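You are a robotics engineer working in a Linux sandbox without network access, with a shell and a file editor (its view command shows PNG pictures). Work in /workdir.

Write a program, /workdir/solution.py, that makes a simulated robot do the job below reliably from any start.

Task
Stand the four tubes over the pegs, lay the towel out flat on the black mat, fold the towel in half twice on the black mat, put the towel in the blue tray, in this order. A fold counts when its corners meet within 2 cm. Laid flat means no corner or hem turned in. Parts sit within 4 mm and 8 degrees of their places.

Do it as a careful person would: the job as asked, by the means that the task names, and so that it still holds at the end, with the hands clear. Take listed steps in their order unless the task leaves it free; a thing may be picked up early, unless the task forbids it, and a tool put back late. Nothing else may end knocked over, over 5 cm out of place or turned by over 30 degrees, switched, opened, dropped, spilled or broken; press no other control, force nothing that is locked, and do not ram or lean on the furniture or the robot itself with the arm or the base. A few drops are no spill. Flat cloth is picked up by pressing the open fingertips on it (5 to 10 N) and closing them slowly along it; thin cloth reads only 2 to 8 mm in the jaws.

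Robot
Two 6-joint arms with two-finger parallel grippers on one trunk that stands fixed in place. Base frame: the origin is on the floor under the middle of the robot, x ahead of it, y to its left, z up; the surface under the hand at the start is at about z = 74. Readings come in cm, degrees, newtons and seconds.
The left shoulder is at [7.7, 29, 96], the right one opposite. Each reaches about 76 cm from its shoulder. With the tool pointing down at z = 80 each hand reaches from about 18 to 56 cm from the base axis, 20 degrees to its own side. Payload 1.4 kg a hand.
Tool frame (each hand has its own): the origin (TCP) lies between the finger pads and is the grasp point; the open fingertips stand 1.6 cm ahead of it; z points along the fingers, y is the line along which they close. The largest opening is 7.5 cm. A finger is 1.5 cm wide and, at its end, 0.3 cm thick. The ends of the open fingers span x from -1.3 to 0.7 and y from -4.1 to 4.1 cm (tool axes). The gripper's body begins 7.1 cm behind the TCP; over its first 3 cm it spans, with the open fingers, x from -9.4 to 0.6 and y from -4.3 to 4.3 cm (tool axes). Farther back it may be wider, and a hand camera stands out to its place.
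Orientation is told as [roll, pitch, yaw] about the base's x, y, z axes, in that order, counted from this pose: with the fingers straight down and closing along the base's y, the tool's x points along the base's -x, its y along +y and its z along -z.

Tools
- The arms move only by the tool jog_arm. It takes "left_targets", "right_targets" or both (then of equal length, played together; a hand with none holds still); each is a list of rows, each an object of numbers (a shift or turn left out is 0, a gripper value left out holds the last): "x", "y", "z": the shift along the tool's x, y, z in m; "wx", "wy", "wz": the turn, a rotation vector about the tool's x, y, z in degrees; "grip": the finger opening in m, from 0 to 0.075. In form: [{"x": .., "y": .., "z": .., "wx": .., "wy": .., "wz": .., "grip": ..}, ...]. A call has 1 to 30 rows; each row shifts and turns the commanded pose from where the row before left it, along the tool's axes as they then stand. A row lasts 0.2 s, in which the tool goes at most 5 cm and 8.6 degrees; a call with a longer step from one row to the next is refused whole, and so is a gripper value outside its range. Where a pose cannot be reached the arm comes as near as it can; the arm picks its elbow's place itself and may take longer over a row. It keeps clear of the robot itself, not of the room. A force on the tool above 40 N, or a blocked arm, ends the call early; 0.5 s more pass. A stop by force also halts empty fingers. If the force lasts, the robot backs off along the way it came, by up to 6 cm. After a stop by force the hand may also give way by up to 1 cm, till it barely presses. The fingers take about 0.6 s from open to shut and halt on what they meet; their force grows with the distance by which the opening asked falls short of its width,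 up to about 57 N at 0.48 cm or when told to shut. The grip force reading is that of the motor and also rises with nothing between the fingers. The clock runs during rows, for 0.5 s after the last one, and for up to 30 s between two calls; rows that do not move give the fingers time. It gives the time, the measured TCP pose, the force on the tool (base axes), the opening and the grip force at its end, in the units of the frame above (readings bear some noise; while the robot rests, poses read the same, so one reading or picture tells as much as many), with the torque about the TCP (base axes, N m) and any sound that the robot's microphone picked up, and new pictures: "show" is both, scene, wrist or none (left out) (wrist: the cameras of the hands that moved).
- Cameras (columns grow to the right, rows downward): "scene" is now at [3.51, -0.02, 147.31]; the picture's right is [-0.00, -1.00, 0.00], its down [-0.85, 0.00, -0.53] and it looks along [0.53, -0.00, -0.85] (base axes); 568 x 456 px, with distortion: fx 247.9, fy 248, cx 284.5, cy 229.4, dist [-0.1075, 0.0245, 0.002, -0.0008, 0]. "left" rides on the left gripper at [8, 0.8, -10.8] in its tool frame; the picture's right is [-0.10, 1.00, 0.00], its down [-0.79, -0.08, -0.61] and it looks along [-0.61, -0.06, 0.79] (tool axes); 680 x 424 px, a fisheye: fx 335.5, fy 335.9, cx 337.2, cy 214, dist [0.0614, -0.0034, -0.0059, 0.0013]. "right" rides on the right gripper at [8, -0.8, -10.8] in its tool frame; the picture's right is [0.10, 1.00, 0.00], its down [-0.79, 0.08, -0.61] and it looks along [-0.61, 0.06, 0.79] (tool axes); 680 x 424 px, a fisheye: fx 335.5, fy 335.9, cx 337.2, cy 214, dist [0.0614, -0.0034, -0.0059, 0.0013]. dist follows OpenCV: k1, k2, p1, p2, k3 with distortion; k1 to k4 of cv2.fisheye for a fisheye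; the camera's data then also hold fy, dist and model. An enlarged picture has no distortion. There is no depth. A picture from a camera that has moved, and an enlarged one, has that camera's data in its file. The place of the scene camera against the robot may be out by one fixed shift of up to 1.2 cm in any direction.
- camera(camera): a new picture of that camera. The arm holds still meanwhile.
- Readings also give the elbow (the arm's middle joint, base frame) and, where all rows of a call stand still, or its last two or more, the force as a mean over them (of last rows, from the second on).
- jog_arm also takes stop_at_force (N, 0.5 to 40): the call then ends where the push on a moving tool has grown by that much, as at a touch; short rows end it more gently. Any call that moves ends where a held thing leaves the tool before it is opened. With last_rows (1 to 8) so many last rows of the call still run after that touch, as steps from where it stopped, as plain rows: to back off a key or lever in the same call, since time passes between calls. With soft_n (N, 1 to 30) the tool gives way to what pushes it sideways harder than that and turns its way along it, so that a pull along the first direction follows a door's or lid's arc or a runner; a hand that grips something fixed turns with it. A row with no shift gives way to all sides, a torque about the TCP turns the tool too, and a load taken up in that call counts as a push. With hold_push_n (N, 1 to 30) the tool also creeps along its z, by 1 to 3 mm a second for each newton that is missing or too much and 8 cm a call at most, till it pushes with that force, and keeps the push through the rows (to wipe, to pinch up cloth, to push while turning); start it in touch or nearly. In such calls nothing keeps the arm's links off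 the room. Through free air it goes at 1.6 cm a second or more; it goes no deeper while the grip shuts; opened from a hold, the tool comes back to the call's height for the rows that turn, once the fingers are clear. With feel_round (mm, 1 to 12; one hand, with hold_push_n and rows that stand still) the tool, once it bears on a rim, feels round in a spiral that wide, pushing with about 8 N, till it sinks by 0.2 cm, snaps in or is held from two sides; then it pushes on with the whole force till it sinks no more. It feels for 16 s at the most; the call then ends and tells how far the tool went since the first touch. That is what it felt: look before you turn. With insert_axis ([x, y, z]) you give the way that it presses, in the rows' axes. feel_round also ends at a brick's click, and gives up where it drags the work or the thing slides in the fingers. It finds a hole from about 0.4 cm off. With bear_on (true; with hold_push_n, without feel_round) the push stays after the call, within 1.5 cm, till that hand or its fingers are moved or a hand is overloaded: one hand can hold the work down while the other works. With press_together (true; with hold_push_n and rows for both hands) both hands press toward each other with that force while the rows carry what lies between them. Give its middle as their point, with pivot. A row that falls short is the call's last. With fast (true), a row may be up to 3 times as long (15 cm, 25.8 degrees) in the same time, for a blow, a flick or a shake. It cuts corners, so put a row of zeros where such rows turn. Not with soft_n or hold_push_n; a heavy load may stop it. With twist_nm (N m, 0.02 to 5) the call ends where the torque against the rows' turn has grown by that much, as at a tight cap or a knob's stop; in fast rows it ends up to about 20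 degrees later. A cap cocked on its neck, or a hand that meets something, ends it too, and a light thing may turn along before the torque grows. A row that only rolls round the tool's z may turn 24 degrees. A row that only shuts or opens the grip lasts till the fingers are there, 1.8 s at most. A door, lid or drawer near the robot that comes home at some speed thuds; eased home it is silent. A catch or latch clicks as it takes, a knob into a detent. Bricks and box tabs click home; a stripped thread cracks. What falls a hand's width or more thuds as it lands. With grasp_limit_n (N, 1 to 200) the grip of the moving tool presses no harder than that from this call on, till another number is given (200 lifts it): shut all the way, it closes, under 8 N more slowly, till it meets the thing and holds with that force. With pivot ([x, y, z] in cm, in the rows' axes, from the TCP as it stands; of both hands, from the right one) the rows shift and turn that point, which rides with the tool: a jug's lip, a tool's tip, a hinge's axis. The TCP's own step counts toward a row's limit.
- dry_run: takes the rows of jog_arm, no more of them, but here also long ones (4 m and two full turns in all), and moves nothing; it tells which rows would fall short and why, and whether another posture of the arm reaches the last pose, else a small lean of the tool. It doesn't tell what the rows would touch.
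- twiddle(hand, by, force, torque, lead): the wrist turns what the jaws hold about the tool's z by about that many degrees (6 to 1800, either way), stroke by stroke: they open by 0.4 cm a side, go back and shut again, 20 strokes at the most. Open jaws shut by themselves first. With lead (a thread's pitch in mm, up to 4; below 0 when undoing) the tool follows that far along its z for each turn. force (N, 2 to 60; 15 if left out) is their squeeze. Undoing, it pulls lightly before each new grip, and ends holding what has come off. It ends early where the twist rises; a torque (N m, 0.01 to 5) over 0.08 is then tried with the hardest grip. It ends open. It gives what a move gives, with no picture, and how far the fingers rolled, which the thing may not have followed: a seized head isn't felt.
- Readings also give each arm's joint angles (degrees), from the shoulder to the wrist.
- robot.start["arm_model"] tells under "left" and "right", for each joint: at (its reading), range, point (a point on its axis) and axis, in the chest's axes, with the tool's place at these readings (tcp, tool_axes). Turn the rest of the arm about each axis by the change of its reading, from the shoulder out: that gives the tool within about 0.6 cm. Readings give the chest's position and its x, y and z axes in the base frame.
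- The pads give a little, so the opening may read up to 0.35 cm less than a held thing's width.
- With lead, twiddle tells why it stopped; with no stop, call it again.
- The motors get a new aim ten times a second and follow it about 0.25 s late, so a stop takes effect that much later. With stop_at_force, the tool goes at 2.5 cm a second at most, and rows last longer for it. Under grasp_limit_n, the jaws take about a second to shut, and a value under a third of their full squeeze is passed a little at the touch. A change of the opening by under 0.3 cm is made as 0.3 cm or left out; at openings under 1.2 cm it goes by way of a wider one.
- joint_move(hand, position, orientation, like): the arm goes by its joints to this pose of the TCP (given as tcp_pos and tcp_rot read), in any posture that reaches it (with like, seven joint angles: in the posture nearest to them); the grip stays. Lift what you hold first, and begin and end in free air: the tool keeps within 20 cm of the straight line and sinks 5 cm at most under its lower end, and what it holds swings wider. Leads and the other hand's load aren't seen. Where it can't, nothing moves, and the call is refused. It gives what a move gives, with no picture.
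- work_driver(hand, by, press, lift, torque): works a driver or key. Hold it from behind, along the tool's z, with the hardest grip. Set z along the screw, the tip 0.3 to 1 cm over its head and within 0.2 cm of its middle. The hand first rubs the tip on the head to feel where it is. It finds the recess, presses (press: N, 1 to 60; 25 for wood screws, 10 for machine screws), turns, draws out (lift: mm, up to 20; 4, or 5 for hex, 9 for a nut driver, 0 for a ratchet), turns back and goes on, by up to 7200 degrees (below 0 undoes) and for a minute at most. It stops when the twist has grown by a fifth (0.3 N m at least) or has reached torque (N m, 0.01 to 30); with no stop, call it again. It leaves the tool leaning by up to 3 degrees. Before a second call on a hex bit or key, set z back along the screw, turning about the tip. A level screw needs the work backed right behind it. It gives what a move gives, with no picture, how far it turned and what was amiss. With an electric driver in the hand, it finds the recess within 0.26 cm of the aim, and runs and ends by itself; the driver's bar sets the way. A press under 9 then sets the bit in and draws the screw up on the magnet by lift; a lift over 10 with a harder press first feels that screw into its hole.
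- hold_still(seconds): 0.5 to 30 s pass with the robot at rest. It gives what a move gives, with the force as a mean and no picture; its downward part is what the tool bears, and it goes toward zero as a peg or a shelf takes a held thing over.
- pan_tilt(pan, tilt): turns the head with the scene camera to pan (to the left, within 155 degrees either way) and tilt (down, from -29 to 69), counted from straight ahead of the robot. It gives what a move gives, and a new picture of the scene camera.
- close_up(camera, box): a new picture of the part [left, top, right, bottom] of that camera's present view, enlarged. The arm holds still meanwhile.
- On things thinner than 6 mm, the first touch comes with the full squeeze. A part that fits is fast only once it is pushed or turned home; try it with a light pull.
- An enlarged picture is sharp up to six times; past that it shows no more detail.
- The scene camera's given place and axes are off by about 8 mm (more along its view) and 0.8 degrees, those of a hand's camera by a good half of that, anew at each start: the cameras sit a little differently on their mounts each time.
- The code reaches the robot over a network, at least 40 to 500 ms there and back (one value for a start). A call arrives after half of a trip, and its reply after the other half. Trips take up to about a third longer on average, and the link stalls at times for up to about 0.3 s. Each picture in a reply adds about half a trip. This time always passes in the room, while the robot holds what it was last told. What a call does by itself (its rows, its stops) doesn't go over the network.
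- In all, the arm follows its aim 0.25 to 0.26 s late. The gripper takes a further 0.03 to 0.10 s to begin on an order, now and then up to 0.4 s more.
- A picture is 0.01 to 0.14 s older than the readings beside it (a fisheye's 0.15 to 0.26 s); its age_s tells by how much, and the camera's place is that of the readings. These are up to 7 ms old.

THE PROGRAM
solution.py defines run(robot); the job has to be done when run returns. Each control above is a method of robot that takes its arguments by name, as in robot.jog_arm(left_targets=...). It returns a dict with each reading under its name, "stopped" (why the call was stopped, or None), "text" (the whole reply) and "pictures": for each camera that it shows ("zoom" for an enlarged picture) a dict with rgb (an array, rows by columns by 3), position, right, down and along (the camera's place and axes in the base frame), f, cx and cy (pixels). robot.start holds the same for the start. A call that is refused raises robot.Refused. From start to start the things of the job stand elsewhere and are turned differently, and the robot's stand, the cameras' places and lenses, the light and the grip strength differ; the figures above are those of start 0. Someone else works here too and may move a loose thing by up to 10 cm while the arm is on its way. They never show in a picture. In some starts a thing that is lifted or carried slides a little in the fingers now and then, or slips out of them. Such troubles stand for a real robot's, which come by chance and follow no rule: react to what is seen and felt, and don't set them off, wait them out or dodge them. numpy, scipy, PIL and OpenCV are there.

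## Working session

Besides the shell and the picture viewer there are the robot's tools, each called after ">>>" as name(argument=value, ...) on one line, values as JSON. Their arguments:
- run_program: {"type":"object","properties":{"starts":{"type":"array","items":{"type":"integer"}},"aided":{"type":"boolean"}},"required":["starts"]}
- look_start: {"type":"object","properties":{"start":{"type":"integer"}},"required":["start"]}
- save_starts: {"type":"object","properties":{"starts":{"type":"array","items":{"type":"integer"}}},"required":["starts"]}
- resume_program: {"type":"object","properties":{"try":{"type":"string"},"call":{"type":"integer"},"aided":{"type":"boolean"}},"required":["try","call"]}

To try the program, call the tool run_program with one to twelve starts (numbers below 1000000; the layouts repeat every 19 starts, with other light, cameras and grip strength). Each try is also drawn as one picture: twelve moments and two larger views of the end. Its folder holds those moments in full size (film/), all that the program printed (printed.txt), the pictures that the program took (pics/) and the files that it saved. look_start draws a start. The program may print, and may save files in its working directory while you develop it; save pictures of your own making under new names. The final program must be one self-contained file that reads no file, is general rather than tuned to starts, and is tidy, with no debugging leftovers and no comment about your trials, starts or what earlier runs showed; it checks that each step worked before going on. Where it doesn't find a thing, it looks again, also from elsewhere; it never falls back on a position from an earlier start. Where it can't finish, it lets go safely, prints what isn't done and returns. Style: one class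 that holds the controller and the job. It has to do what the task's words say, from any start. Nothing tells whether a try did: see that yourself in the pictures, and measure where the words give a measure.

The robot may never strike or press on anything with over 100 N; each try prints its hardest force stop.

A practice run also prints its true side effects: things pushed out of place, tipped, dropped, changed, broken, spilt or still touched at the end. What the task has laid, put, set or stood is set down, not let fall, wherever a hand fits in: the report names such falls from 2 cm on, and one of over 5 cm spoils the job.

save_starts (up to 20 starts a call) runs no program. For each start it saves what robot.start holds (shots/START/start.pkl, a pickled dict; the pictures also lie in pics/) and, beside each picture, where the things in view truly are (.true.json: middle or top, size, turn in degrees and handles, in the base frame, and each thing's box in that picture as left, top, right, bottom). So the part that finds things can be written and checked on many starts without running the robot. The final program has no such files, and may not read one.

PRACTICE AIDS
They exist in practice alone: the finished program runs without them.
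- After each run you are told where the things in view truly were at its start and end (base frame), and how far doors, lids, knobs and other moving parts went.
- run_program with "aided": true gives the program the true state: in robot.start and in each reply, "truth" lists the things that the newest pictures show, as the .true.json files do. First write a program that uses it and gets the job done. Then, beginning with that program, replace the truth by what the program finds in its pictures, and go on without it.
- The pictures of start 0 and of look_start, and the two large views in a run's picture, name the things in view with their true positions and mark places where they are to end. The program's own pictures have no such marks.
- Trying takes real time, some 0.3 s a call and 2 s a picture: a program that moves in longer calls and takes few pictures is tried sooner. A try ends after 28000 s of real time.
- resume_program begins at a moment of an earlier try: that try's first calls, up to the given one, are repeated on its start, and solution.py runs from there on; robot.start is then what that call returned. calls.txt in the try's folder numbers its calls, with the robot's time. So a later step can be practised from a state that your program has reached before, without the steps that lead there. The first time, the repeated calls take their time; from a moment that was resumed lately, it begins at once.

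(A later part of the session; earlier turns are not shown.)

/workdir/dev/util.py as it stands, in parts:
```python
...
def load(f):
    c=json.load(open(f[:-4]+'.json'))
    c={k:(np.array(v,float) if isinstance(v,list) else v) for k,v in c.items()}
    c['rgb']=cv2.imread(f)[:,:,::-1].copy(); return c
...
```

```bash
cd /workdir; cat dev/mixin.py dev/lib2.py dev/foldlib.py dev/e28.py dev/build.sh
```

```text
import pickle, time, sys, os
np.set_printoptions(precision=2, suppress=True, linewidth=200)
class Dev(Job):
    def __init__(self, robot):
        super().__init__(robot); self.calls = 0; self.t0 = time.time(); self.logf = open('log.txt', 'w'); self.tag = ''
        os.makedirs('v', exist_ok=True)
    def log(self, *a):
        print(f"[{self.calls} t={self.now.get('t')} rt={time.time()-self.t0:.0f}]", *a, file=self.logf, flush=True)
    def call(self, tool, **kw):
        r = super().call(tool, **kw); self.calls += 1
        known = ('left_', 'right_', 'chest', 'head pan', 'left joints', 'right joints')
        odd = {k: v for k, v in r.items() if not k.startswith(known) and k not in ('t', 'text', 'pictures', 'truth', 'taken', 'stops so far') and v}
        if odd: self.log('ODD', tool, odd)
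        return r
    def look(self, camera, box=None):
        v = super().look(camera, box)
        d = {k: x for k, x in v.items() if k != 'rgb'}; d['truth'] = self.now.get('truth'); d['mat'] = self.mat; d['gain'] = self.gains[camera]
        d['hands'] = {h: self.pose(h) for h in HANDS}; d['widths'] = {h: self.now.get(h + '_width') for h in HANDS}
        name = f'v/{self.calls:04d}_{camera}' + ('' if box is None else '_z')
        pickle.dump(d, open(name + '.pkl', 'wb')); cv2.imwrite(name + '.png', np.round(v['rgb'] / d['gain'])[:, :, ::-1].astype(np.uint8)); self.last = v['name'] = name
        return v
    def say(self, h, tag=''):
        p, R = self.pose(h); g, G = self.aim(h)
        self.log(tag, h, 'tip', self.tip(h), 'err', p - g, 'z', R[:, 2], 'x', R[:, 0], 'F', np.array(self.now[h + '_contact_force']), 'w', self.now[h + '_width'], 'g', self.now[h + '_gripper_force'])
    def save(self, name):
        d = {k: v for k, v in self.__dict__.items() if k not in ('robot', 'logf', 't0', 'nudges')}
        pickle.dump(d, open(f'state_{name}.pkl', 'wb')); self.log('SAVED', name)
    def restore(self, run, name):
        self.__dict__.update(pickle.load(open(f'/workdir/runs/{run}/state_{name}.pkl', 'rb')))
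        self.now.update(self.robot.start)
        if isinstance(self.obstacles, dict): self.obstacles = list(self.obstacles.values())
    def truth(self, name):
        return [t for t in (self.now.get('truth') or []) if t['name'] == name]
    def cal(self, p):
        T = np.array(self.mat_true)
        return (np.asarray(p, float) - T) @ self.turn([0, 0, self.mat[2]]).T + [self.mat[0], self.mat[1], MAT_Z]
    def corners_true(self):
        t = self.truth('towel')
        if self.truth('black mat'): self.mat_true = self.truth('black mat')[0]['top']
        return (self.cal(t[0]['own_corners']), t[0]['lies_open']) if t else (None, None)
    def note(self, tag):
        c, o = self.corners_true()
        self.log('shot', self.last, tag, '[[]]' if c is None else c.round(1).tolist(), o or 0, None if c is None else np.linalg.norm(c - np.roll(c, -1, 0), axis=1))
    def shot(self, pts, tag):
        v = self.close_look(self.overview, pts); self.note(tag); return v
    def hang(self):
        w = super().hang(); self.log('MARK hung', w); return w
    def trail(self, hand):
        self.log('TRAIL', hand, self.now[hand + '_width']); super().trail(hand)
    def put_down(self):
        self.log('BLOCKED', sys.exc_info()[1]); super().put_down()
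    def see_towel(self, z=MAT_Z + 0.3, tag=None):
        plan = super().see_towel(z); self.note(tag or self.tag or 'see')
        self.log('corners', round(plan['area']), [(c['tip'][:2].round(1).tolist(), round(c['doubt'], 1), round(c['missing'], 1)) for c in plan['corners']])
        return plan
    def pinch(self, holds, **kw):
        ok = super().pinch(holds, **kw)
        for h in holds: self.say(h, f'PINCH {ok} room {holds[h]["room"]:.1f} at {holds[h]["tip"]}')
        return ok
    @property
    def no(self): return int(os.getcwd().split('start')[-1])
    @property
    def run_no(self): return int(os.getcwd().split('/')[-1][:3])
    def true_scene(self):
        self.look('scene'); self.corners_true(); self.see_tubes()
    def see_tubes(self):
        b = super().see_tubes(); self.log('BENCH', b['covered'], len(b['pegs']), [t[:2].round(1).tolist() for t in b['tubes']]); return b
    def move_tube(self, hand, tube, peg, height, A, B):
        self.log('PLAN', tube, peg, height, 'lean', round(np.degrees(np.arcsin(-A[2, 0]))), 'heads', [round(float(self.heading(F[:, 1]) - 90)) for F in (A, B)], 'rooms', self.room(hand, (tube + height * UP, A)).round(1), self.room(hand, (peg + height * UP, B)).round(1))
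        super().move_tube(hand, tube, peg, height, A, B)
    def review_tube(self, hand, view):
        a = self.tube; super().review_tube(hand, view); self.log('REVIEW', a[0], self.tube[0] - a[0], self.tube[1] - a[1], 'foot', self.held_tube(hand)[0], 'err', self.pose(hand)[0] - self.aim(hand)[0])
    def fit_peg(self, view, foot, *a):
        g = super().fit_peg(view, foot, *a)
        if a: self.log('PEG', g if g is None else g - foot)
        return g
    def fit_tube(self, view, foot, axis=UP, doubt=(1, 1, .01, .01, .01)):
        g = super().fit_tube(view, foot, axis, doubt)
        if doubt[2] == 0.5: self.log('TUBE', g and (g[0] - foot, g[2]))
        return g
def run(robot):
    j = Dev(robot)
    try: main(j)
    except Exception as e:
        import traceback; j.log('CRASH', traceback.format_exc()); print('CRASH', repr(e)[:80])
def tr(j,tag,pic=False,rel=None):
    if pic: j.shot(np.array([[26,-22,74],[26,22,74],[50,-22,90],[50,22,90.]])+[0,j.mat[1],0],'raw'+tag)
    else: j.look('scene')
    C=j.corners_true()[0]; C=C if C is None else C[j.order]-(0 if rel is None else rel)
    j.log('TR',tag,None if C is None else C.round(1).tolist(),[(j.now[h+'_width']) for h in HANDS]); return C
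def flat_of(run):
    import re,json
    L=open(f'/workdir/runs/{run}/log.txt').read().split('FLAT'); C=np.array(json.loads(L[1].split('\n')[0]))
    T=np.array(json.loads(re.findall(r'shot \S+ \w+ (\[\[.*\]\]) ',L[0])[-1])); return C,np.linalg.norm(C[:,None]-T,axis=2).argmin(1)
def flipped(j,F,d,tilt,yaw):
    return j.about(2,yaw)@j.turn(tilt*np.cross(d,UP))@F
def scoop_plan(j,h,c,d,c2,yaw,tilts=range(20,51,10),tilts2=range(0,51,10)):
    flip,lean,t1,t2=j.every((90,-90),range(-40,41,10),tilts,tilts2)
    R=lambda t:Rotation.from_rotvec(t[:,None]*np.cross(d,UP),degrees=True).as_matrix()
    F=j.axes(j.heading(d)+flip,lean); A=R(t1)@F; B=j.about(2,yaw)@R(-t2)@F
    ra=j.room(h,j.at_tip(c+1.5*UP+d,A)); rb=j.room(h,j.at_tip(c2+1.5*UP,B))
    cost=0.3*np.abs(lean)-0.3*t1-0.3*t2+40*np.maximum(ROOM-np.minimum(ra,rb),0); i=cost.argmin()
    j.log('SCOOP',h,flip[i],'lean',lean[i],'tilts',t1[i],t2[i],'rooms',ra[i].round(1),rb[i].round(1))
    return F[i],t1[i],t2[i]
def scoop(j,h,c,d,F,tilt,w=3.5,under=0.8,force=4,out=1.2,rise=0.5):
    A=flipped(j,F,d,tilt,0); n=A[:,1]*np.sign(A[:,1]@d); base=np.r_[c[:2],MAT_Z+0.3*n[2]]
    at=lambda s,z=0,o=w:j.at_tip(base+s*d+z*UP+o/2*n,A)
    j.sweep({h:at(-out,7)},grip=w); j.move(h,at(-out,1.2),step=2.5); j.settle(h,within=0.25,tries=3)
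    j.move(h,at(-out),step=0.7); j.follow({h:[j.goal[h]]},press=force); T=lambda p:((j.pose(h)[0]-p[0])@np.c_[d,np.cross(UP,d),UP]).round(2)
    a=T(at(-out)); j.look(h,[170,40,510,260])
    j.follow({h:[j.joints_for(h,at(s)) for s in np.linspace(-out,under,6)[1:]]},press=force); b=T(at(under)); j.look(h,[170,40,510,260])
    ws=np.r_[np.arange(w-0.5,0.8,-0.5),0,0]; P=[at(under+rise*(w-o)/2*n@d,rise*(w-o)/2*n[2],o) for o in np.maximum(ws,0.4)]
    j.follow({h:[j.joints_for(h,p) for p in P]},{h:ws}); j.tabs[h]=None
    j.log('SHUT',a,b,T(P[-1]),j.now[h+'_width'],j.now[h+'_gripper_force']); j.look(h,[170,40,510,260]); return j.tip(h)
def flip_over(j,h,start,end,d,F,t1,t2,yaw,bulge=6,pics=1,ref=None,lift=1.0):
    way=end-start; L=j.length(way)
    Q=[(start+s*way+lift*z*L*UP+bulge*np.interp(s,[0,.3,.75,1],[0,1,1,0])*AHEAD,flipped(j,F,d,t1-(t1+t2)*u,yaw*u)) for s,z,u in ((0.1,0.15,0.1),(0.3,0.34,0.35),(0.5,0.41,0.55),(0.75,0.28,0.85),(0.94,0.1,1),(1,0,1))]
    if pics: j.lead_tips({h:Q[:3]},2); tr(j,'top',1,j.tip(h)); j.lead_tips({h:Q[3:]},2)
    else: j.lead_tips({h:Q},2)
    j.settle(h); j.log('TIP',j.tip(h)-end); tr(j,'end',pics,ref); j.look(h,[170,40,510,260])
def slip_out(j,h,out,w=2.0):
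    p,F=j.aim(h); j.grip({h:w}); j.tabs.pop(h,None)
    j.move(h,(p+1.5*out-0.8*F[:,2],F),(p+3*out-2.5*F[:,2],F),step=1); j.move(h,(p+3*out-2.5*F[:,2]+6*UP,F)); j.park(h)
BOX=[230,70,450,220]
def pinch6(j,holds,force=10,pics=0):
    above=lambda z:{h:j.at_tip(H['tip']+z*UP,H['frame']) for h,H in holds.items()}; w=max(H['opening'] for H in holds.values())
    j.sweep(above(7),grip=w); j.glide({h:[p] for h,p in above(1.4).items()},step=2.5); j.settle(*holds,within=0.25,tries=3)
    j.glide({h:[p] for h,p in above(0).items()},step=0.7); j.follow({h:[j.goal[h]] for h in holds},press=force)
    ws=np.r_[np.arange(w-0.33,0.8,-0.33),0,0]
    for part in (np.array_split(ws,3) if pics else [ws]):
        if pics: j.look('left',BOX)
        try: j.send({h:[j.sent[h]]*len(part) for h in holds},dict.fromkeys(holds,part))
        except Blocked: j.log('SHUT alarm'); j.grip(dict.fromkeys(holds,part[-1]))
    j.tabs.update({h:H['tab'] for h,H in holds.items()})
    for h,H in holds.items(): j.log('SHUT',j.tip(h)-H['tip'],j.now[h+'_width'],j.now[h+'_gripper_force'])
    j.glide({h:[j.at_tip(j.tip(h)+2*UP,H['frame'])] for h,H in holds.items()},step=1.5)
    if pics: j.look('left',BOX)
def fold1(j,C,inset=1.5,deep=2.5,w=3.5,tilt=30,short=1.8,low=0.8,pics=1,shape=FOLD,wipe=0.8):
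    near,far=C[:2],C[2:]; toward,along=j.unit((near-far).sum(0)),j.unit(far[1]-far[0])
    holds={h:j.hold(h,c+(deep-1.3)*toward+inset*SIDE[h]*along,toward,opening=w) for h,c in zip(HANDS,far)}
    pinch6(j,holds,pics=pics); rel=np.r_[C[:2],C[:2]]; tr(j,'lift',0,np.array([j.tip(h) for h in HANDS*2]))
    apart=j.length(holds['left']['tip']-holds['right']['tip'])*j.unit(near[0]-near[1]); ways={}
    for h,H in holds.items():
        way=near.mean(0)+SIDE[h]*apart/2-short*toward-H['tip']
        ways[h]=[(H['tip']+s*way+max(z*j.length(way),low+0.5)*UP,j.turn(t*tilt*np.cross(UP,j.unit(way)))@H['frame']) for s,z,t in shape]
    if pics: j.lead_tips({h:W[:3] for h,W in ways.items()},2); j.look('left',BOX); j.lead_tips({h:W[3:] for h,W in ways.items()},2)
    else: j.lead_tips(ways,2)
    j.settle(*holds); tr(j,'end',0,rel); j.log('TIP',[j.tip(h)-c for h,c in zip(HANDS,near)],[j.pose(h)[1][:,2] for h in HANDS]); p=j.aim('left')
    if pics: j.look('left',BOX); j.grip(dict.fromkeys(HANDS,1.5)); j.look('left',BOX); tr(j,'open',0,rel)
    j.let_go(dict.fromkeys(HANDS,toward),wipe); tr(j,'wiped',0,rel); j.see_towel(tag='fold1')
    if pics: j.sweep({'left':(p[0]+3*UP+3*toward,p[1])},grip=7); j.look('left',[200,40,480,230]); j.park('left')
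def plan2(j,h,c,c2,offs=(45,30,15),t1s=(10,20)):
    along=j.unit(c2-c); sgn=np.sign(along[1]); ahead=np.cross(along,UP)*sgn
    off,flip,lean,t1,t2,slack=j.every(offs,(90,-90),range(-40,51,10),t1s,range(-20,51,10),(0,15,30))
    hd=j.heading(along)-sgn*off; d=j.level(hd); yaw=sgn*(2*off-slack)
    R=lambda t:Rotation.from_rotvec(t[:,None]*np.cross(d,UP),degrees=True).as_matrix()
    F=j.axes(hd+flip,lean); A=R(t1)@F; B=j.about(2,yaw)@R(-t2)@F
    ra=j.room(h,j.at_tip(c+0.6*UP+0.5*j.unit(ahead+along),A)); rb=j.room(h,j.at_tip(c2+1.3*UP+j.unit(ahead-along)*1.8,B))
    cost=0.3*np.abs(lean)+0.3*abs(t1-20)-0.3*t2+40*np.maximum(0.8-np.minimum(ra,rb),0)+0.3*slack+0.6*(45-off); i=cost.argmin()
    j.log('SCOOP',f'{h} {off[i]} {flip[i]:3d} L{lean[i]:3d} t{t1[i]}/{t2[i]:2d} s{slack[i]:2d} r{ra[i]:.1f}/{rb[i]:.1f}')
    return d[i],F[i],t1[i],t2[i],yaw[i]
def scoop2(j,h,c,d,F,tilt,w=3.8,out=1.0,end=1.4,force=2,pics=1):
    A=flipped(j,F,d,tilt,0); n=A[:,1]*np.sign(A[:,1]@d); base=np.r_[c[:2],MAT_Z+0.3*n[2]]
    at=lambda s,z=0,o=w:j.at_tip(base+s*d+z*UP+o/2*n,A)
    j.sweep({h:at(-out,7)},grip=w); j.move(h,at(-out,1.2),step=2.5); j.settle(h,within=0.25,tries=3)
    j.move(h,at(-out),step=0.7); j.follow({h:[j.goal[h]]},press=force); T=lambda p:((j.pose(h)[0]-p[0])@np.c_[d,np.cross(UP,d),UP]).round(2)
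    a=T(at(-out))
    if pics: j.look(h,BOX)
    ws=np.r_[np.arange(w-0.4,0.8,-0.4),0,0]; P=[at(-out+(out+end)*(w-o)/(w-0.4),0,o) for o in np.maximum(ws,0.4)]
    j.follow({h:[j.joints_for(h,p) for p in P]},{h:ws},press=force); j.tabs[h]=None
    j.log('SHUT',a,T(P[-1]),j.now[h+'_width'],j.now[h+'_gripper_force'])
    if pics: j.look(h,BOX)
    return j.tip(h)
def hold4(j,hand,c,inward,deep,out,dip,leans=(0,-10,10,-20,20,30)):
    flip,lean=j.every((90,-90),leans); hd=j.heading(inward); U=j.level(hd); w=deep+out
    F=j.turn(dip*np.cross(U,UP))@j.axes(hd+flip,lean)
    tip=np.r_[c[:2],MAT_Z+w/2*np.sin(np.radians(dip))]+(deep-w/2)*U
    room=j.room(hand,j.at_tip(tip,F)); i=np.argmin(0.3*np.abs(lean)-5*j.level(hd+flip)@j.level(j.bearing(hand,c))+40*np.maximum(0.8-room,0))
    j.log('SCOOP',hand,flip[i],lean[i],room[i].round(1))
    return dict(tip=tip,frame=F[i],room=room[i],opening=w,inward=U,tab=None)
def probe2(j,h,H,force=8):
    pinch6(j,{h:H},force); j.look(h,BOX); j.move(h,j.at_tip(j.tip(h)+3*UP+H['inward'],H['frame'])); j.look(h,BOX); tr(j,'lift',0,j.tip(h))
    j.move(h,j.at_tip(H['tip']+1.2*UP+H['inward'],H['frame']),step=1.5); j.grip({h:2.5}); j.look(h,BOX); j.move(h,j.at_tip(j.tip(h)+8*UP,H['frame'])); j.park(h)

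def ridge(j,h,spot,inward,deep=2.5):
    H=hold4(j,h,spot,inward,deep,1.0,1.5)
    above=lambda z:j.at_tip(H['tip']+z*UP,H['frame'])
    j.sweep({h:above(7)},grip=H['opening']); j.move(h,above(1.4),step=2.5); j.settle(h,within=0.25,tries=3); j.move(h,above(0),step=0.7); j.follow({h:[j.goal[h]]},press=10)
    ws=np.r_[np.arange(H['opening']-0.33,0.8,-0.33),0,0]
    try: j.send({h:[j.sent[h]]*len(ws)},{h:ws})
    except Blocked: j.log('SHUT alarm'); j.grip({h:0})
    j.log('SHUT',j.tip(h)-H['tip'],j.now[h+'_width']); p=j.tip(h); p[2]=MAT_Z
    j.move(h,j.at_tip(p+0.5*UP,H['frame']),step=1); j.grip({h:3}); j.move(h,j.at_tip(p+4*UP,H['frame']),step=2); j.look(h,BOX); j.move(h,j.at_tip(p+8*UP,H['frame'])); j.park(h)
def fold2(j,h,start,end,a=3,deep=3.3,bulge=5,short=2.6,tilt=10,wipe=1.0,dip=2,pics=1):
    along=j.unit(end-start); ahead=np.cross(UP,along)*SIDE[h]
    H=hold4(j,h,start+a*ahead,along,deep,1.0,dip,leans=(10,0,20,30)); pinch6(j,{h:H},8,0); j.look(h,BOX); tr(j,'lift',0,j.tip(h))
    way=end+a*ahead-short*along-H['tip']; way[2]=0; L=j.length(way)
    P=[(H['tip']+s*way+max(z*L,1.4)*UP+bulge*np.interp(s,[0,.3,.75,1],[0,1,1,0])*ahead,j.turn(t*tilt*np.cross(UP,along))@H['frame']) for s,z,t in FOLD]
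    j.lead_tips({h:P},2); j.settle(h); j.log('TIP',j.tip(h)-end); tr(j,'end',0,end); j.look(h,BOX)
    j.grip({h:1.5}); tr(j,'open',0,end); j.look(h,BOX)
    j.let_go({h:along},wipe); tr(j,'wiped',0,end); j.see_towel(tag='fold2')
def pinch7(j,holds,force=8,sweep=1.0,lift=2):
    above=lambda z,s=0:{h:j.at_tip(H['tip']+z*UP+s*H['inward'],H['frame']) for h,H in holds.items()}; w=max(H['opening'] for H in holds.values())
    j.sweep(above(7),grip=w); j.glide({h:[p] for h,p in above(1.4).items()},step=2.5); j.settle(*holds,within=0.25,tries=3)
    j.glide({h:[p] for h,p in above(0).items()},step=0.7); j.follow({h:[j.goal[h]] for h in holds},press=force)
    T=lambda h:((j.tip(h)-holds[h]['tip'])@np.c_[holds[h]['inward'],np.cross(UP,holds[h]['inward']),UP]).round(2); a={h:T(h) for h in holds}
    ws=np.r_[np.arange(w-0.33,0.8,-0.33),0,0]
    try: j.follow({h:[j.joints_for(h,above(0,sweep*(w-max(x,0.3))/2)[h]) for x in ws] for h in holds},dict.fromkeys(holds,ws),press=force)
    except Blocked: j.log('SHUT alarm'); j.grip(dict.fromkeys(holds,0))
    j.tabs.update({h:H['tab'] for h,H in holds.items()})
    for h,H in holds.items(): j.log('SHUT',a[h],T(h),(w-.3)/2,j.now[h+'_width'],j.now[h+'_gripper_force'])
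    if lift: j.glide({h:[j.at_tip(j.tip(h)+lift*UP,H['frame'])] for h,H in holds.items()},step=1.5)
def creases(j,plan):
    P=plan['grid'][plan['cloth']]; out=[]
    for s in (1,-1):
        Q=P[P[:,1]*s>(P[:,1]*s).max()-3]; x=np.percentile(Q[:,0],98); Q=P[abs(P[:,0]-x+1.2)<0.4]; out.append(np.r_[x,Q[np.argmax(Q[:,1]*s),1],MAT_Z])
    return out
def cone(j,h,a,b,ref,elev=25,yaw=0,inset=1.2,deep=2.4,slack=0.5,step=2,pics=1,short=2.4,stages=((20,40,60),(80,100),(120,140),(160,180))):
    along=j.unit(b-a); ahead=np.cross(along,UP)*np.sign(along[1]); H=hold4(j,h,a-inset*ahead,along,deep,0.8,2,leans=(20,10,30,0)); pinch7(j,{h:H},lift=0); tr(j,'shut',0,ref)
    s=np.r_[j.tip(h)[:2],MAT_Z]; e=b-inset*ahead-short*along; M=(a+b)/2; R=j.length(s-M)-slack; up=-np.cos(np.radians(elev))*ahead+np.sin(np.radians(elev))*UP
    def at(t):
        c,sn=np.cos(np.radians(t)),np.sin(np.radians(t)); p=(s+e)/2+c*(s-e)/2+sn*(R*up+inset*ahead); p[2]=max(p[2],MAT_Z+1.4)
        return p,j.about(2,yaw*sn*np.sign(along[1]))@H['frame']
    for ts in stages:
        j.lead_tips({h:[at(t) for t in ts]},step)
        if pics: tr(j,str(ts[-1]),1,ref)
    j.settle(h); j.log('TIP',j.tip(h)-e); j.grip({h:1.5}); j.tabs.pop(h); j.move(h,(j.aim(h)[0]+8*UP,j.aim(h)[1])); j.park(h); tr(j,'open',0,ref); j.see_towel()
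def tr(j,tag,pic=False,rel=None):
    if pic: j.shot(np.array([[26,-22,74],[26,22,74],[50,-22,90],[50,22,90.]])+[0,j.mat[1],0],'raw'+tag)
    else: j.look('scene')
    C=j.corners_true()[0]; C=C if C is None else C[j.order]-(0 if rel is None else rel)
    j.log('TR',tag,None if C is None else C.round(1).tolist(),[(j.now[h+'_width'],j.now[h+'_gripper_force']) for h in HANDS]); return C
def flat_of(run):
    import re,json
    L=open(f'/workdir/runs/{run}/log.txt').read().split('FLAT'); C=np.array(json.loads(L[1].split('\n')[0]))
    T=np.array(json.loads(re.findall(r'shot \S+ \w+ (\[\[.*\]\]) ',L[0])[-1])); return C,np.linalg.norm(C[:,None]-T,axis=2).argmin(1)
def drag(j,hand,spot,shift,force=3,z=0.3,lean=0,opening=0,head=None):
    hd=j.bearing(hand,spot) if head is None else head
    F=j.easy(hand,spot,j.axes(hd,lean),j.axes(hd,lean))[1]; spot=np.r_[spot[:2],MAT_Z]
    j.sweep({hand:j.at_tip(spot+7*UP,F)},grip=opening); j.move(hand,j.at_tip(spot+2.5*UP,F)); j.settle(hand)
    j.move(hand,j.at_tip(spot+z*UP,F),step=0.7); j.follow({hand:[j.goal[hand]]},press=force); a=j.tip(hand)
    j.follow({hand:[j.joints_for(hand,j.at_tip(spot+z*UP+s*shift,F)) for s in np.linspace(0,1,6)[1:]]},press=force); b=j.tip(hand)
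    j.log('DRAG',hand,a-spot,b-a,np.array(j.now[hand+'_contact_force']))
    j.move(hand,j.at_tip(b+3*UP,F),step=1); j.move(hand,j.at_tip(b+7*UP,F))
def pinch2(j,holds,force=10,wait=3):
    above=lambda z:{h:j.at_tip(H['tip']+z*UP,H['frame']) for h,H in holds.items()}
    j.sweep(above(7),grip=max(H['opening'] for H in holds.values())); j.glide({h:[p] for h,p in above(1.4).items()},step=2.5); j.settle(*holds,within=0.25,tries=3)
    j.glide({h:[p] for h,p in above(0).items()},step=0.7); j.follow({h:[j.goal[h]] for h in holds},press=force)
    W=lambda:[(j.now[h+'_width'],j.now[h+'_gripper_force']) for h in holds]
    for h,H in holds.items(): j.log('DOWN',j.tip(h)-H['tip'])
    j.squeeze(holds,7.5); j.grip(dict.fromkeys(holds,0)); a=W(); j.squeeze(holds,200); b=W(); j.call('hold_still',seconds=1); j.log('WIDTHS',a,b,W())
    j.tabs.update({h:H['tab'] for h,H in holds.items()})
    for h,H in holds.items(): j.log('SHUT',j.tip(h)-H['tip'])
    j.glide({h:[j.at_tip(j.tip(h)+2*UP,H['frame'])] for h,H in holds.items()},step=1.5)
def fold2(j,h,start,end,a=4,bulge=0,bite=1.9,opening=4.2,short=2.8,tilt=10,pin=True,shape=FOLD,wipe=1.1,pics=1,lift=1.0,step=2):
    along=j.unit(end-start); ahead=np.cross(UP,along)*SIDE[h]; o=OTHER[h]
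    H=j.hold(h,start+a*ahead+bite*along,along,opening=opening)
    if pin: j.pin(o,start+0.7*(end-start)+6*ahead,j.at_tip(H['tip'],H['frame']))
    pinch2(j,{h:H}); rel=lambda:j.tip(h)
    if pin: j.unpin(o)
    tr(j,'lift',0,j.tip(h)); j.look(h,[240,110,440,235])
    way=end+a*ahead-short*along-H['tip']; L=j.length(way)
    P=[(H['tip']+s*way+max(lift*z*L,1.6)*UP+bulge*np.interp(s,[0,.3,.75,1],[0,1,1,0])*ahead,j.turn(t*tilt*np.cross(UP,along))@H['frame']) for s,z,t in shape]
    if pics:
        j.lead_tips({h:P[:3]},step); tr(j,'top',1,j.tip(h)); j.lead_tips({h:P[3:-1]},step); tr(j,'low',1,j.tip(h)); j.lead_tips({h:P[-1:]},step)
    else: j.lead_tips({h:P},step)
    j.settle(h); tr(j,'end',0,j.tip(h)); j.log('TIP',j.tip(h)-end); tr(j,'end',0,end); j.look(h,[240,110,440,235])
    j.grip({h:1.5}); tr(j,'open',0,end); j.look(h,[240,110,440,235])
    j.let_go({h:along},wipe); tr(j,'wiped',0,end); j.see_towel(tag='fold2')
def hold3(j,hand,edge,inward,deep=2.2,out=0.9,dip=7,offs=(0,-10,10),other=None):
    off,flip,lean=j.every(offs,(90,-90),range(-30,61,10)); hd=j.heading(inward)+off; U=j.level(hd); w=deep+out
    F=Rotation.from_rotvec(dip*np.cross(U,UP),degrees=True).as_matrix()@j.axes(hd+flip,lean)
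    tips=np.r_[edge[:2],MAT_Z+w/2*np.sin(np.radians(dip))]+(deep-w/2)*U
    cost=0.3*np.abs(lean)+0.4*np.abs(off)-5*j.level(hd+flip)@j.level(j.bearing(hand,edge))
    i,room=j.best(hand,[tips,tips+7*UP],F,cost,other)
    return dict(tip=tips[i],frame=F[i],room=room,opening=w,inward=U[i],tab=None)
def pinch3(j,holds,force=7,sweep=1.0):
    above=lambda z:{h:j.at_tip(H['tip']+z*UP,H['frame']) for h,H in holds.items()}; w=max(H['opening'] for H in holds.values())
    j.sweep(above(7),grip=w); j.glide({h:[p] for h,p in above(1.8).items()},step=2.5); j.settle(*holds,within=0.25,tries=3)
    j.glide({h:[p] for h,p in above(0).items()},step=0.7); j.follow({h:[j.goal[h]] for h in holds},press=force)
    for h,H in holds.items(): j.log('DOWN',j.tip(h)-H['tip'])
    ws=np.r_[np.arange(w-0.35,0.8,-0.35),0,0,0]
    j.follow({h:[j.joints_for(h,j.at_tip(H['tip']+sweep*(w-max(x,0.5))/2*H['inward'],H['frame'])) for x in ws] for h,H in holds.items()},dict.fromkeys(holds,ws),press=force)
    j.tabs.update({h:H['tab'] for h,H in holds.items()})
    for h,H in holds.items(): j.log('SHUT',j.tip(h)-H['tip'],(w-.5)/2,j.now[h+'_width'],j.now[h+'_gripper_force']); H['tip']=H['tip']+sweep*(w-.5)/2*H['inward']
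    j.glide({h:[j.at_tip(j.tip(h)+2*UP,H['frame'])] for h,H in holds.items()},step=1.5)
def fold3(j,h,start,end,a=2.5,bulge=5,deep=2.6,dip=7,force=7,sweep=1.0,short=3,tilt=10,pin=True,shape=FOLD,wipe=1.1,step=2,stop=0):
    along=j.unit(end-start); ahead=np.cross(UP,along)*SIDE[h]; o=OTHER[h]
    H=hold3(j,h,start+a*ahead,along,deep,dip=dip)
    if pin: j.pin(o,start+0.7*(end-start)+6*ahead,j.at_tip(H['tip'],H['frame']))
    pinch3(j,{h:H},force,sweep)
    if pin: j.unpin(o)
    tr(j,'lift',0,j.tip(h)); j.look(h,[240,110,440,235])
    if stop: return
    way=end+a*ahead-short*along-H['tip']; way[2]=0; L=j.length(way)
    P=[(H['tip']+s*way+max(z*L,1.4)*UP+bulge*np.interp(s,[0,.3,.75,1],[0,1,1,0])*ahead,j.turn(t*tilt*np.cross(UP,along))@H['frame']) for s,z,t in shape]
    j.lead_tips({h:P},step)
    j.settle(h); j.log('TIP',j.tip(h)-end); tr(j,'end',0,end); j.look(h,[240,110,440,235])
    j.grip({h:1.5}); tr(j,'open',0,end)
    j.let_go({h:along},wipe); tr(j,'wiped',0,end); j.see_towel(tag='fold2')
def pinch4(j,h,edge,inward,deep,out,rise,force=10,still=1.0,cap=15):
    H=hold3(j,h,edge,inward,deep,out,dip=0); U=H['inward']; w0=deep+out; inner=np.r_[edge[:2],MAT_Z]+deep*U
    def at(w,z=0):
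        dip=min(np.degrees(np.arcsin(min(rise/max(w,.01),1))),cap); F=j.turn(dip*np.cross(U,UP))@H['frame']; w=max(w,0.5)
        return j.at_tip(inner-(w/2+(1-still)*(w0-w)/2)*U+(z+w/2*np.sin(np.radians(dip)))*UP,F)
    j.sweep({h:at(w0,7)},grip=w0); j.move(h,at(w0,1.8),step=2.5); j.settle(h,within=0.2,tries=3); j.move(h,at(w0,0),step=0.7); j.follow({h:[j.goal[h]]},press=force)
    T=lambda p:(j.tip(h)-p[0]-p[1]@FINGERTIP)@np.c_[U,UP]
    a=T(at(w0)); ws=np.r_[np.arange(w0-0.33,0.8,-0.33),0,0,0]
    j.follow({h:[j.joints_for(h,at(w)) for w in ws]},{h:ws},press=force); j.log('SHUT',a,T(at(0)),j.now[h+'_width'],j.now[h+'_gripper_force'])
    j.tabs[h]=None; H['tip']=np.r_[j.tip(h)[:2],MAT_Z]; j.move(h,j.at_tip(j.tip(h)+2*UP,H['frame']),step=1.5); return H
def probe(j,h,H):
    j.move(h,j.at_tip(H['tip']+5*UP+H['inward'],H['frame'])); j.look(h,[220,90,460,250]); tr(j,'lift',0,j.tip(h))
    j.move(h,j.at_tip(H['tip']+1.2*UP,H['frame']),step=1.5); j.let_go({h:-H['inward']},0.6)
def creases(j,plan):
    P=plan['grid'][plan['cloth']]; out=[]
    for s in (1,-1):
        Q=P[P[:,1]*s>(P[:,1]*s).max()-3]; x=np.percentile(Q[:,0],98); Q=P[abs(P[:,0]-x+1.2)<0.4]; out.append(np.r_[x,Q[np.argmax(Q[:,1]*s),1],MAT_Z])
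    return out
def pinch5(j,holds,force=8):
    above=lambda z:{h:j.at_tip(H['tip']+z*UP,H['frame']) for h,H in holds.items()}; w=max(H['opening'] for H in holds.values()); F=lambda:[np.array(j.now[h+'_contact_force']) for h in holds]
    j.sweep(above(7),grip=w); j.glide({h:[p] for h,p in above(1.4).items()},step=2.5); j.settle(*holds,within=0.25,tries=3); a=F()
    j.glide({h:[p] for h,p in above(0).items()},step=0.7); b=F(); j.follow({h:[j.goal[h]] for h in holds},press=force); j.log('DOWN',[j.tip(h)-H['tip'] for h,H in holds.items()],a,b,F())
    ws=np.r_[np.arange(w-0.33,0.8,-0.33),0,0]; j.send({h:[j.sent[h]]*len(ws) for h in holds},dict.fromkeys(holds,ws))
    j.tabs.update({h:H['tab'] for h,H in holds.items()})
    for h,H in holds.items(): j.log('SHUT',j.tip(h)-H['tip'],j.now[h+'_width'],j.now[h+'_gripper_force'],F())
    j.glide({h:[j.at_tip(j.tip(h)+2*UP,H['frame'])] for h,H in holds.items()},step=1.5)
def foldC(j,h,a,b,ref,inset=1.3,bulge=-6,lift=1,step=2,when=(0,.3,.75,1),shape=FOLD):
    along=j.unit(b-a); H=hold3(j,h,a-inset*AHEAD,along,2.6,0.8,dip=2); pinch5(j,{h:H}); way=b-inset*AHEAD-2.2*along-H['tip']; way[2]=0; L=j.length(way); j.look(h,[220,90,460,250])
    Q=[(H['tip']+s*way+max(lift*z*L,1.4)*UP+bulge*np.interp(s,when,[0,1,1,0])*AHEAD,j.turn(t*10*np.cross(UP,along))@H['frame']) for s,z,t in shape]
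    j.lead_tips({h:Q[:3]},step); tr(j,'top',1,ref); j.lead_tips({h:Q[3:4]},step); tr(j,'low',1,ref); j.lead_tips({h:Q[4:]},step); tr(j,'end',1,ref); j.let_go({h:along},1.1); tr(j,'wiped',0,ref); j.see_towel()
def main(j):
    j.calibrate(); j.true_scene(); j.save('cal')
    C=j.spread_towel(); j.log('FLAT',C.round(1).tolist()); j.save('flat')
    j.tag='fold1'
    ok=j.fold_first(C); plan=j.see_towel(); j.save('fold1')
    if ok:
        j.tag='fold2'; j.fold_second(C[0],C[1]); j.see_towel(); j.save('fold2')
#!/bin/bash
# usage: build.sh experiment.py
cd /workdir; cat src/*.py dev/mixin.py $1 > solution.py; python3 -m py_compile solution.py; rm -rf __pycache__
```

```bash
cd /workdir; cat dev/off.py dev/story.py dev/seq.py dev/fshow.sh dev/sub.py dev/mont.py; ls runs | tail -40 | tr '\n' ' '; grep -n "shot" runs/065_start45/log.txt | cut -c1-220; nproc
```

```text
import sys,glob,json,os,pickle; sys.path.insert(0,'/workdir/dev'); os.chdir('/workdir')
from mont import mont
exec(''.join(open(f).read() for f in sorted(glob.glob('src/*.py'))))
np.set_printoptions(precision=2, suppress=True, linewidth=200)
class R_: start={}
def job(run=None,name='cal'):
    j=Job(R_())
    if run: j.__dict__.update(pickle.load(open(f'runs/{run}/state_{name}.pkl','rb')))
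    return j
def view(f):
    f=f[:-4] if f.endswith(('.png','.pkl')) else f
    v=pickle.load(open(f+'.pkl','rb')); v['rgb']=cv2.imread(f+'.png')[:,:,::-1].copy(); v['name']=f
    if 'gain' not in v:
        o=sorted(glob.glob(os.path.dirname(f)+'/*_'+v['camera']+'.png'))
        if o:
            w=pickle.load(open(o[0][:-4]+'.pkl','rb')); w['rgb']=cv2.imread(o[0])[:,:,::-1]; v['gain']=GREY/job().own_grey(w)
        else: v['gain']=GREY/np.median(v['rgb'][v['rgb'].max(-1)<110],0)
    v['rgb']=(v['rgb']*v['gain']).astype(np.float32); return v
def truth(i):
    d={}
    for c in ['scene','left','right']:
        for o in json.load(open(f'/workdir/shots/{i%19}/pics/000_{c}.true.json'))['things']:
            o=dict(o);o.pop('box',None); d[json.dumps(o)]=o
    T={}
    for o in d.values(): T.setdefault(o['name'],[]).append(o)
    return T
def bgr(v): return np.clip(v['rgb'][:,:,::-1],0,255).astype(np.uint8).copy()
def draw_plan(plan,corners=(),true=None,text=''):
    im=bgr(plan)[::-1,::-1].copy(); H,W=im.shape[:2]; P=lambda p: ip((W-1-(p[1]-plan['grid'][0,0,1])/CELL,H-1-(p[0]-plan['grid'][0,0,0])/CELL))
    cv2.drawContours(im,cv2.findContours(plan['cloth'][::-1,::-1].astype(np.uint8),cv2.RETR_LIST,cv2.CHAIN_APPROX_NONE)[0],-1,(0,160,0),1)
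    for p in ([] if true is None else true): cv2.circle(im,P(p),4,(255,0,0),1)
    for c in corners:
        cv2.line(im,P(c['tip']),P(c['tip']+5*c['edges'][0]),(0,255,255),2); cv2.line(im,P(c['tip']),P(c['tip']+2.5*c['edges'][1]),(255,255,0),2)
        cv2.putText(im,f"{c['doubt']:.1f}/{c['missing']:.1f}",tuple(np.add(P(c['tip']),(-30,-6)).tolist()),0,0.5,(255,0,255),1)
    cv2.putText(im,text,(3,14),0,0.5,(0,255,255),1); return im
def ip(p): return tuple(int(round(float(x))) for x in p)
import sys,glob,re
for r in sorted(glob.glob('/workdir/runs/'+sys.argv[1])):
    out=[]
    for l in open(r+'/log.txt'):
        if m:=re.search(r'shot \S+ (\w+) \[\[.*\]\] ([\d.]+)',l):
            if m[1]!='hung': out.append(f"| {m[1]}={m[2]}")
        elif m:=re.search(r'STYLE \((.*?)\) (.*)',l): out.append('S'+m[1].replace(', ','/')+('e' if 'True' in m[2] else ''))
        elif m:=re.search(r'PINCH.* w ([\d.]+)',l): out.append(m[1])
        elif m:=re.search(r'MARK hung ([\d.]+)',l): out.append(f"w{float(m[1]):.0f}")
        elif m:=re.search(r'BLOCKED (.*)',l): out.append('SLIP' if 'left the tool' in m[1] else 'BLOCK:'+m[1][:60])
        elif 'CRASH' in l: out.append('CRASH')
    print(r[-11:],' '.join(out))
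exec(open('/workdir/dev/t7.py').read().split("if __name__")[0])
# seq.py 'run:from:to,...' cols width
j=job(); ims=[]
for spec in sys.argv[1].split(','):
    r,a,b=(spec.split(':')+['',''])[:3]
    C=cases(r); n=list(range(len(C)))[int(a) if a else None:int(b) if b else None]
    for k in n:
        f,tag,c,o=C[k]; v=view(f); j.mat=v['mat']; text=f'{f[5:8]}:{f[14:].split("/")[0]} #{k} {tag} {o}'
        if tag.startswith(('hung','hang','raw')):
            im=bgr(v); im=cv2.copyMakeBorder(im,0,max(0,int(im.shape[1]*.88)-im.shape[0]),0,max(0,int(im.shape[0]/.88)-im.shape[1]),0); cv2.putText(im,text,(3,16),0,0.6,(0,255,255),1); ims.append(im)
        else:
            plan=j.towel_plan(v,j.mat[:2]+[3,0],j.mat[3:]+[6,2.5],MAT_Z+.3); ims.append(draw_plan(plan,j.corners(plan),c if c.size else None,text+f' {plan["area"]:.0f}'))
mont('pics/m.png',int(sys.argv[2]),int(sys.argv[3]),ims)
#!/bin/bash
# fshow.sh cols width run... : all zoom pictures of runs
cd /workdir; c=$1; w=$2; shift; shift; F=""
for r in "$@"; do F="$F $(ls runs/${r}_*/v/*_z.png)"; echo "== $r"; grep "SCOOP\|TR\|TIP\|WIDTHS\|CRASH\|Error\|ODD\|DOWN\|SHUT\|DRAG\|MOVED\|SAVED" runs/${r}_*/log.txt | cut -d']' -f2- | cut -c1-170 | sed 's/, /,/g'; done
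python3 dev/mont.py pics/m.png $c $w $F
def sub(f,a,b):
    s=open(f).read(); assert s.count(a)==1,(f,a,s.count(a)); open(f,'w').write(s.replace(a,b))
def method(f,name,new):
    s=open(f).read(); a=s.index(f'    def {name}(')
    if s[:a].endswith('    @staticmethod\n'): a-=len('    @staticmethod\n')
    import re
    m=re.search(r'\n\n    (def |@|# ---)',s[a+20:]); b=len(s) if not m else a+20+m.start()+2
    open(f,'w').write(s[:a]+new.strip('\n')+('\n\n' if new.strip() else '')+s[b:])
import sys,cv2,numpy as np,os
# usage: mont.py out cols width files...
def mont(out,cols,w,files,label=True):
    ims=[]
    for f in files:
        im=cv2.imread(f) if isinstance(f,str) else f
        im=cv2.resize(im,(w,int(im.shape[0]*w/im.shape[1])),interpolation=cv2.INTER_AREA if w<im.shape[1] else cv2.INTER_CUBIC)
        if label and isinstance(f,str):
            parts=f.split('/'); t=(parts[1].replace('_start',':')+' ' if parts[0]=='runs' else '')+parts[-1][:-4]
            cv2.putText(im,t,(3,13),0,0.42,(0,0,0),3);cv2.putText(im,t,(3,13),0,0.42,(0,255,255),1)
        ims.append(im)
    rows=[]
    for i in range(0,len(ims),cols):
        r=ims[i:i+cols];h=max(x.shape[0] for x in r)
        row=np.zeros((h,w*cols,3),np.uint8)
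        for j,x in enumerate(r): row[:x.shape[0],j*w:(j+1)*w]=x
        rows.append(row)
    cv2.imwrite(out,np.vstack(rows))
if __name__=='__main__':
    mont(sys.argv[1],int(sys.argv[2]),int(sys.argv[3]),sys.argv[4:])
064_start109 064_start111 064_start112 064_start116 065_start38 065_start39 065_start40 065_start41 065_start42 065_start43 065_start44 065_start45 065_start46 065_start47 066_start45 067_start45 068_start45 069_start45 070_start45 071_start45 072_start45 073_start45 074_start45 075_start45 076_start45 077_start45 078_start45 079_start45 080_start45 081_start45 082_start45 083_start45 084_start45 085_start45 086_start45 087_start45 088_start45 089_start45 090_start45 091_start45 3:[59 t=81.5 rt=86] shot v/0059_scene_z see [[50.4, 45.4, 77.2], [49.7, 31.1, 74.5], [63.0, 31.3, 74.5], [62.1, 48.3, 74.8]] 0.3 [14.57 13.3  17.03 12.31]
6:[74 t=115.1 rt=143] shot v/0074_scene_z see [[42.3, -7.7, 75.4], [36.7, 13.8, 74.8], [46.8, 15.8, 74.4], [46.1, -7.5, 74.4]] 0.38 [22.15 10.32 23.31  3.93]
11:[103 t=170.1 rt=262] shot v/0103_scene_z see [[28.5, -16.9, 74.6], [42.0, 9.8, 74.4], [36.4, 15.6, 74.6], [49.9, -2.1, 74.4]] 0.63 [29.92  7.99 22.24 25.99]
16:[129 t=219.4 rt=375] shot v/0129_scene_z see [[51.7, -13.3, 74.7], [48.3, 19.1, 74.5], [31.8, 15.1, 74.4], [27.7, -13.4, 75.7]] 0.84 [32.59 17.   28.81 24.02]
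21:[155 t=266.1 rt=468] shot v/0155_scene_z see [[27.8, -14.5, 75.2], [29.7, 18.0, 75.6], [54.4, 17.9, 74.6], [52.9, -15.4, 74.4]] 0.99 [32.55 24.72 33.33 25.23]
26:[180 t=312.4 rt=551] shot v/0180_scene_z see [[53.7, -16.5, 74.5], [54.0, 17.2, 74.5], [28.8, 18.5, 74.4], [29.3, -14.5, 75.7]] 0.99 [33.7  25.23 33.03 24.6 ]
31:[205 t=358.6 rt=615] shot v/0205_scene_z see [[29.0, -14.9, 75.0], [29.2, 18.6, 75.6], [54.1, 19.8, 74.4], [54.4, -13.5, 74.4]] 1.0 [33.51 24.96 33.3  25.45]
37:[227 t=398.8 rt=669] shot v/0227_scene_z fold1 [[29.4, -15.1, 74.9], [28.5, 18.6, 74.9], [28.2, 19.0, 75.9], [28.8, -13.9, 76.1]] 0.54 [33.71  1.12 32.91  1.8 ]
41:[251 t=442.8 rt=743] shot v/0251_scene_z fold2 [[29.3, -15.1, 74.7], [28.4, -14.5, 75.3], [28.2, -16.4, 74.4], [27.8, -13.9, 74.5]] 0.29 [1.24 2.1  2.55 1.93]
2
```

```bash
cd /workdir; python3 - <<'E'
import pickle,glob
for f in sorted(glob.glob('runs/087_start45/v/*scene_z.pkl'))[-1:]:
    d=pickle.load(open(f,'rb')); print(f,[t for t in d['truth'] if t['name'] in('towel','blue tray')])
E
grep -h "TR\|SHUT\|TIP\|SCOOP" runs/087_start45/log.txt runs/084_start45/log.txt runs/090_start45/log.txt| cut -c1-200; ls runs/087_start45/v
```

```text
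runs/087_start45/v/0263_scene_z.pkl [{'name': 'towel', 'centre': [35.8, 11.6, 74.9], 'corners': [[41.9, 4.0, 75.7], [42.9, 20.7, 75.8], [30.1, 21.4, 75.2], [29.3, 3.6, 75.7]], 'top_z': 76.9, 'own_corners': [[30.1, 21.4, 75.2], [28.7, 17.0, 75.0], [28.7, 16.7, 75.2], [31.9, 21.1, 76.0]], 'lies_open': 0.28}, {'name': 'blue tray', 'centre': [33.5, 39.2, 75.1], 'size': [22.0, 18.0, 2.2], 'yaw': -93.0, 'tilt': 0, 'foot_top_z': [74.0, 76.2]}]
[206 t=358.7 rt=1] TR start [[-0.3, 0.0, 1.3], [0.2, -0.2, 0.7], [-0.1, 0.1, 0.1], [0.1, 0.5, 0.1]] [1.5, 1.52]
[206 t=358.7 rt=1] SCOOP right -90 0 3.7
[212 t=369.9 rt=13] SHUT [-0.43  0.24 -0.37] 0.2
[219 t=377.7 rt=24] TR ridge [[-0.8, -2.1, 1.3], [-0.4, 0.5, 0.9], [-1.0, -0.9, 0.1], [-1.1, -0.5, 0.1]] [1.5, 3.0]
[228 t=392.6 rt=38] SHUT [-0.51  0.21 -0.23] 0.08 60.2
[228 t=392.6 rt=38] SHUT [-1.4  -0.22 -0.37] 0.2 38.0
[230 t=394.1 rt=42] TR lift [[-23.6, -2.2, -0.0], [-23.5, -2.5, -0.2], [-0.2, 0.3, -0.1], [-0.2, -1.2, 1.4]] [0.08, 0.18]
[234 t=401.8 rt=57] TR end [[-0.8, -2.1, 1.3], [-0.3, -0.1, 0.9], [2.0, -0.6, 1.4], [1.8, 0.5, 2.8]] [0.06, 0.18]
[234 t=401.8 rt=57] TIP [array([ 2.35, -1.28,  1.36]), array([2.18, 1.38, 1.23])] [array([ 0.48,  0.01, -0.88]), array([ 0.26,  0.18, -0.95])]
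[239 t=413.3 rt=69] TR wiped [[-1.0, -2.2, 1.2], [-0.7, -0.3, 0.6], [1.2, -0.6, 0.1], [0.7, -0.4, 1.0]] [1.46, 1.48]
[240 t=413.3 rt=69] SCOOP right -90 0 3.7
[247 t=430.5 rt=94] SHUT [-0.04  0.04 -0.36] 0.32 28.1
[250 t=431.8 rt=99] TR lift [[-3.8, 29.8, -0.9], [-2.8, -0.9, 0.7], [-3.5, 29.5, -0.9], [-1.8, 0.0, 2.0]] [1.46, 0.32]
[252 t=439.3 rt=117] TIP [ 2.99 -2.67  1.39]
[253 t=439.3 rt=118] TR end [[-1.5, -2.2, 0.8], [0.2, -3.8, 1.4], [-1.4, -2.5, 1.0], [0.9, -2.9, 2.9]] [1.46, 0.32]
[256 t=445.7 rt=131] TR open [[-1.5, -2.2, 0.8], [-0.4, -3.5, 2.4], [-1.4, -2.5, 1.0], [0.8, -3.4, 3.5]] [1.46, 1.52]
[262 t=456.6 rt=145] TR wiped [[-1.5, -2.2, 0.7], [-0.0, 2.2, 0.9], [-1.5, -2.5, 0.9], [1.8, 1.9, 1.7]] [1.46, 1.52]
[228 t=398.9 rt=1] TR start [[-0.3, 33.3, 0.6], [0.6, -0.4, 0.6], [-0.6, 33.7, 1.6], [-0.0, 0.8, 1.8]] [1.5, 1.52]
[228 t=398.9 rt=1] SCOOP right -90 0 2.9
[228 t=398.9 rt=1] TR start [[-0.3, 33.3, 0.6], [0.6, -0.4, 0.6], [-0.6, 33.7, 1.6], [-0.0, 0.8, 1.8]] [1.5, 1.52]
[228 t=398.9 rt=1] SCOOP right -90 0 4.1
[234 t=410.4 rt=12] SHUT [-0.83  0.45 -0.03] 0.22 59.6
[239 t=413.1 rt=21] TR lift [[-2.5, 30.3, -4.2], [-2.0, 0.5, 1.4], [-5.3, 29.5, -5.1], [-2.2, 2.2, 2.7]] [1.5, 0.22]
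[243 t=421.1 rt=30] SCOOP left 90 0 3.7
[250 t=434.8 rt=46] SHUT [-0.45 -0.63 -0.19] 0.16 59.9
[255 t=437.5 rt=56] TR lift [[-1.8, 1.9, -4.0], [-1.3, -31.6, -4.2], [-5.6, 0.1, 1.4], [-2.8, -31.1, -3.1]] [0.16, 2.52]
0206_scene.pkl
0206_scene.png
0216_right_z.pkl
0216_right_z.png
0219_scene.pkl
0219_scene.png
0220_scene_z.pkl
0220_scene_z.png
0230_scene.pkl
0230_scene.png
0234_scene.pkl
0234_scene.png
0239_scene.pkl
0239_scene.png
0240_scene_z.pkl
0240_scene_z.png
0249_right_z.pkl
0249_right_z.png
0250_scene.pkl
0250_scene.png
0253_scene.pkl
0253_scene.png
0254_right_z.pkl
0254_right_z.png
0256_scene.pkl
0256_scene.png
0257_right_z.pkl
0257_right_z.png
0262_scene.pkl
0262_scene.png
0263_scene_z.pkl
0263_scene_z.png
```

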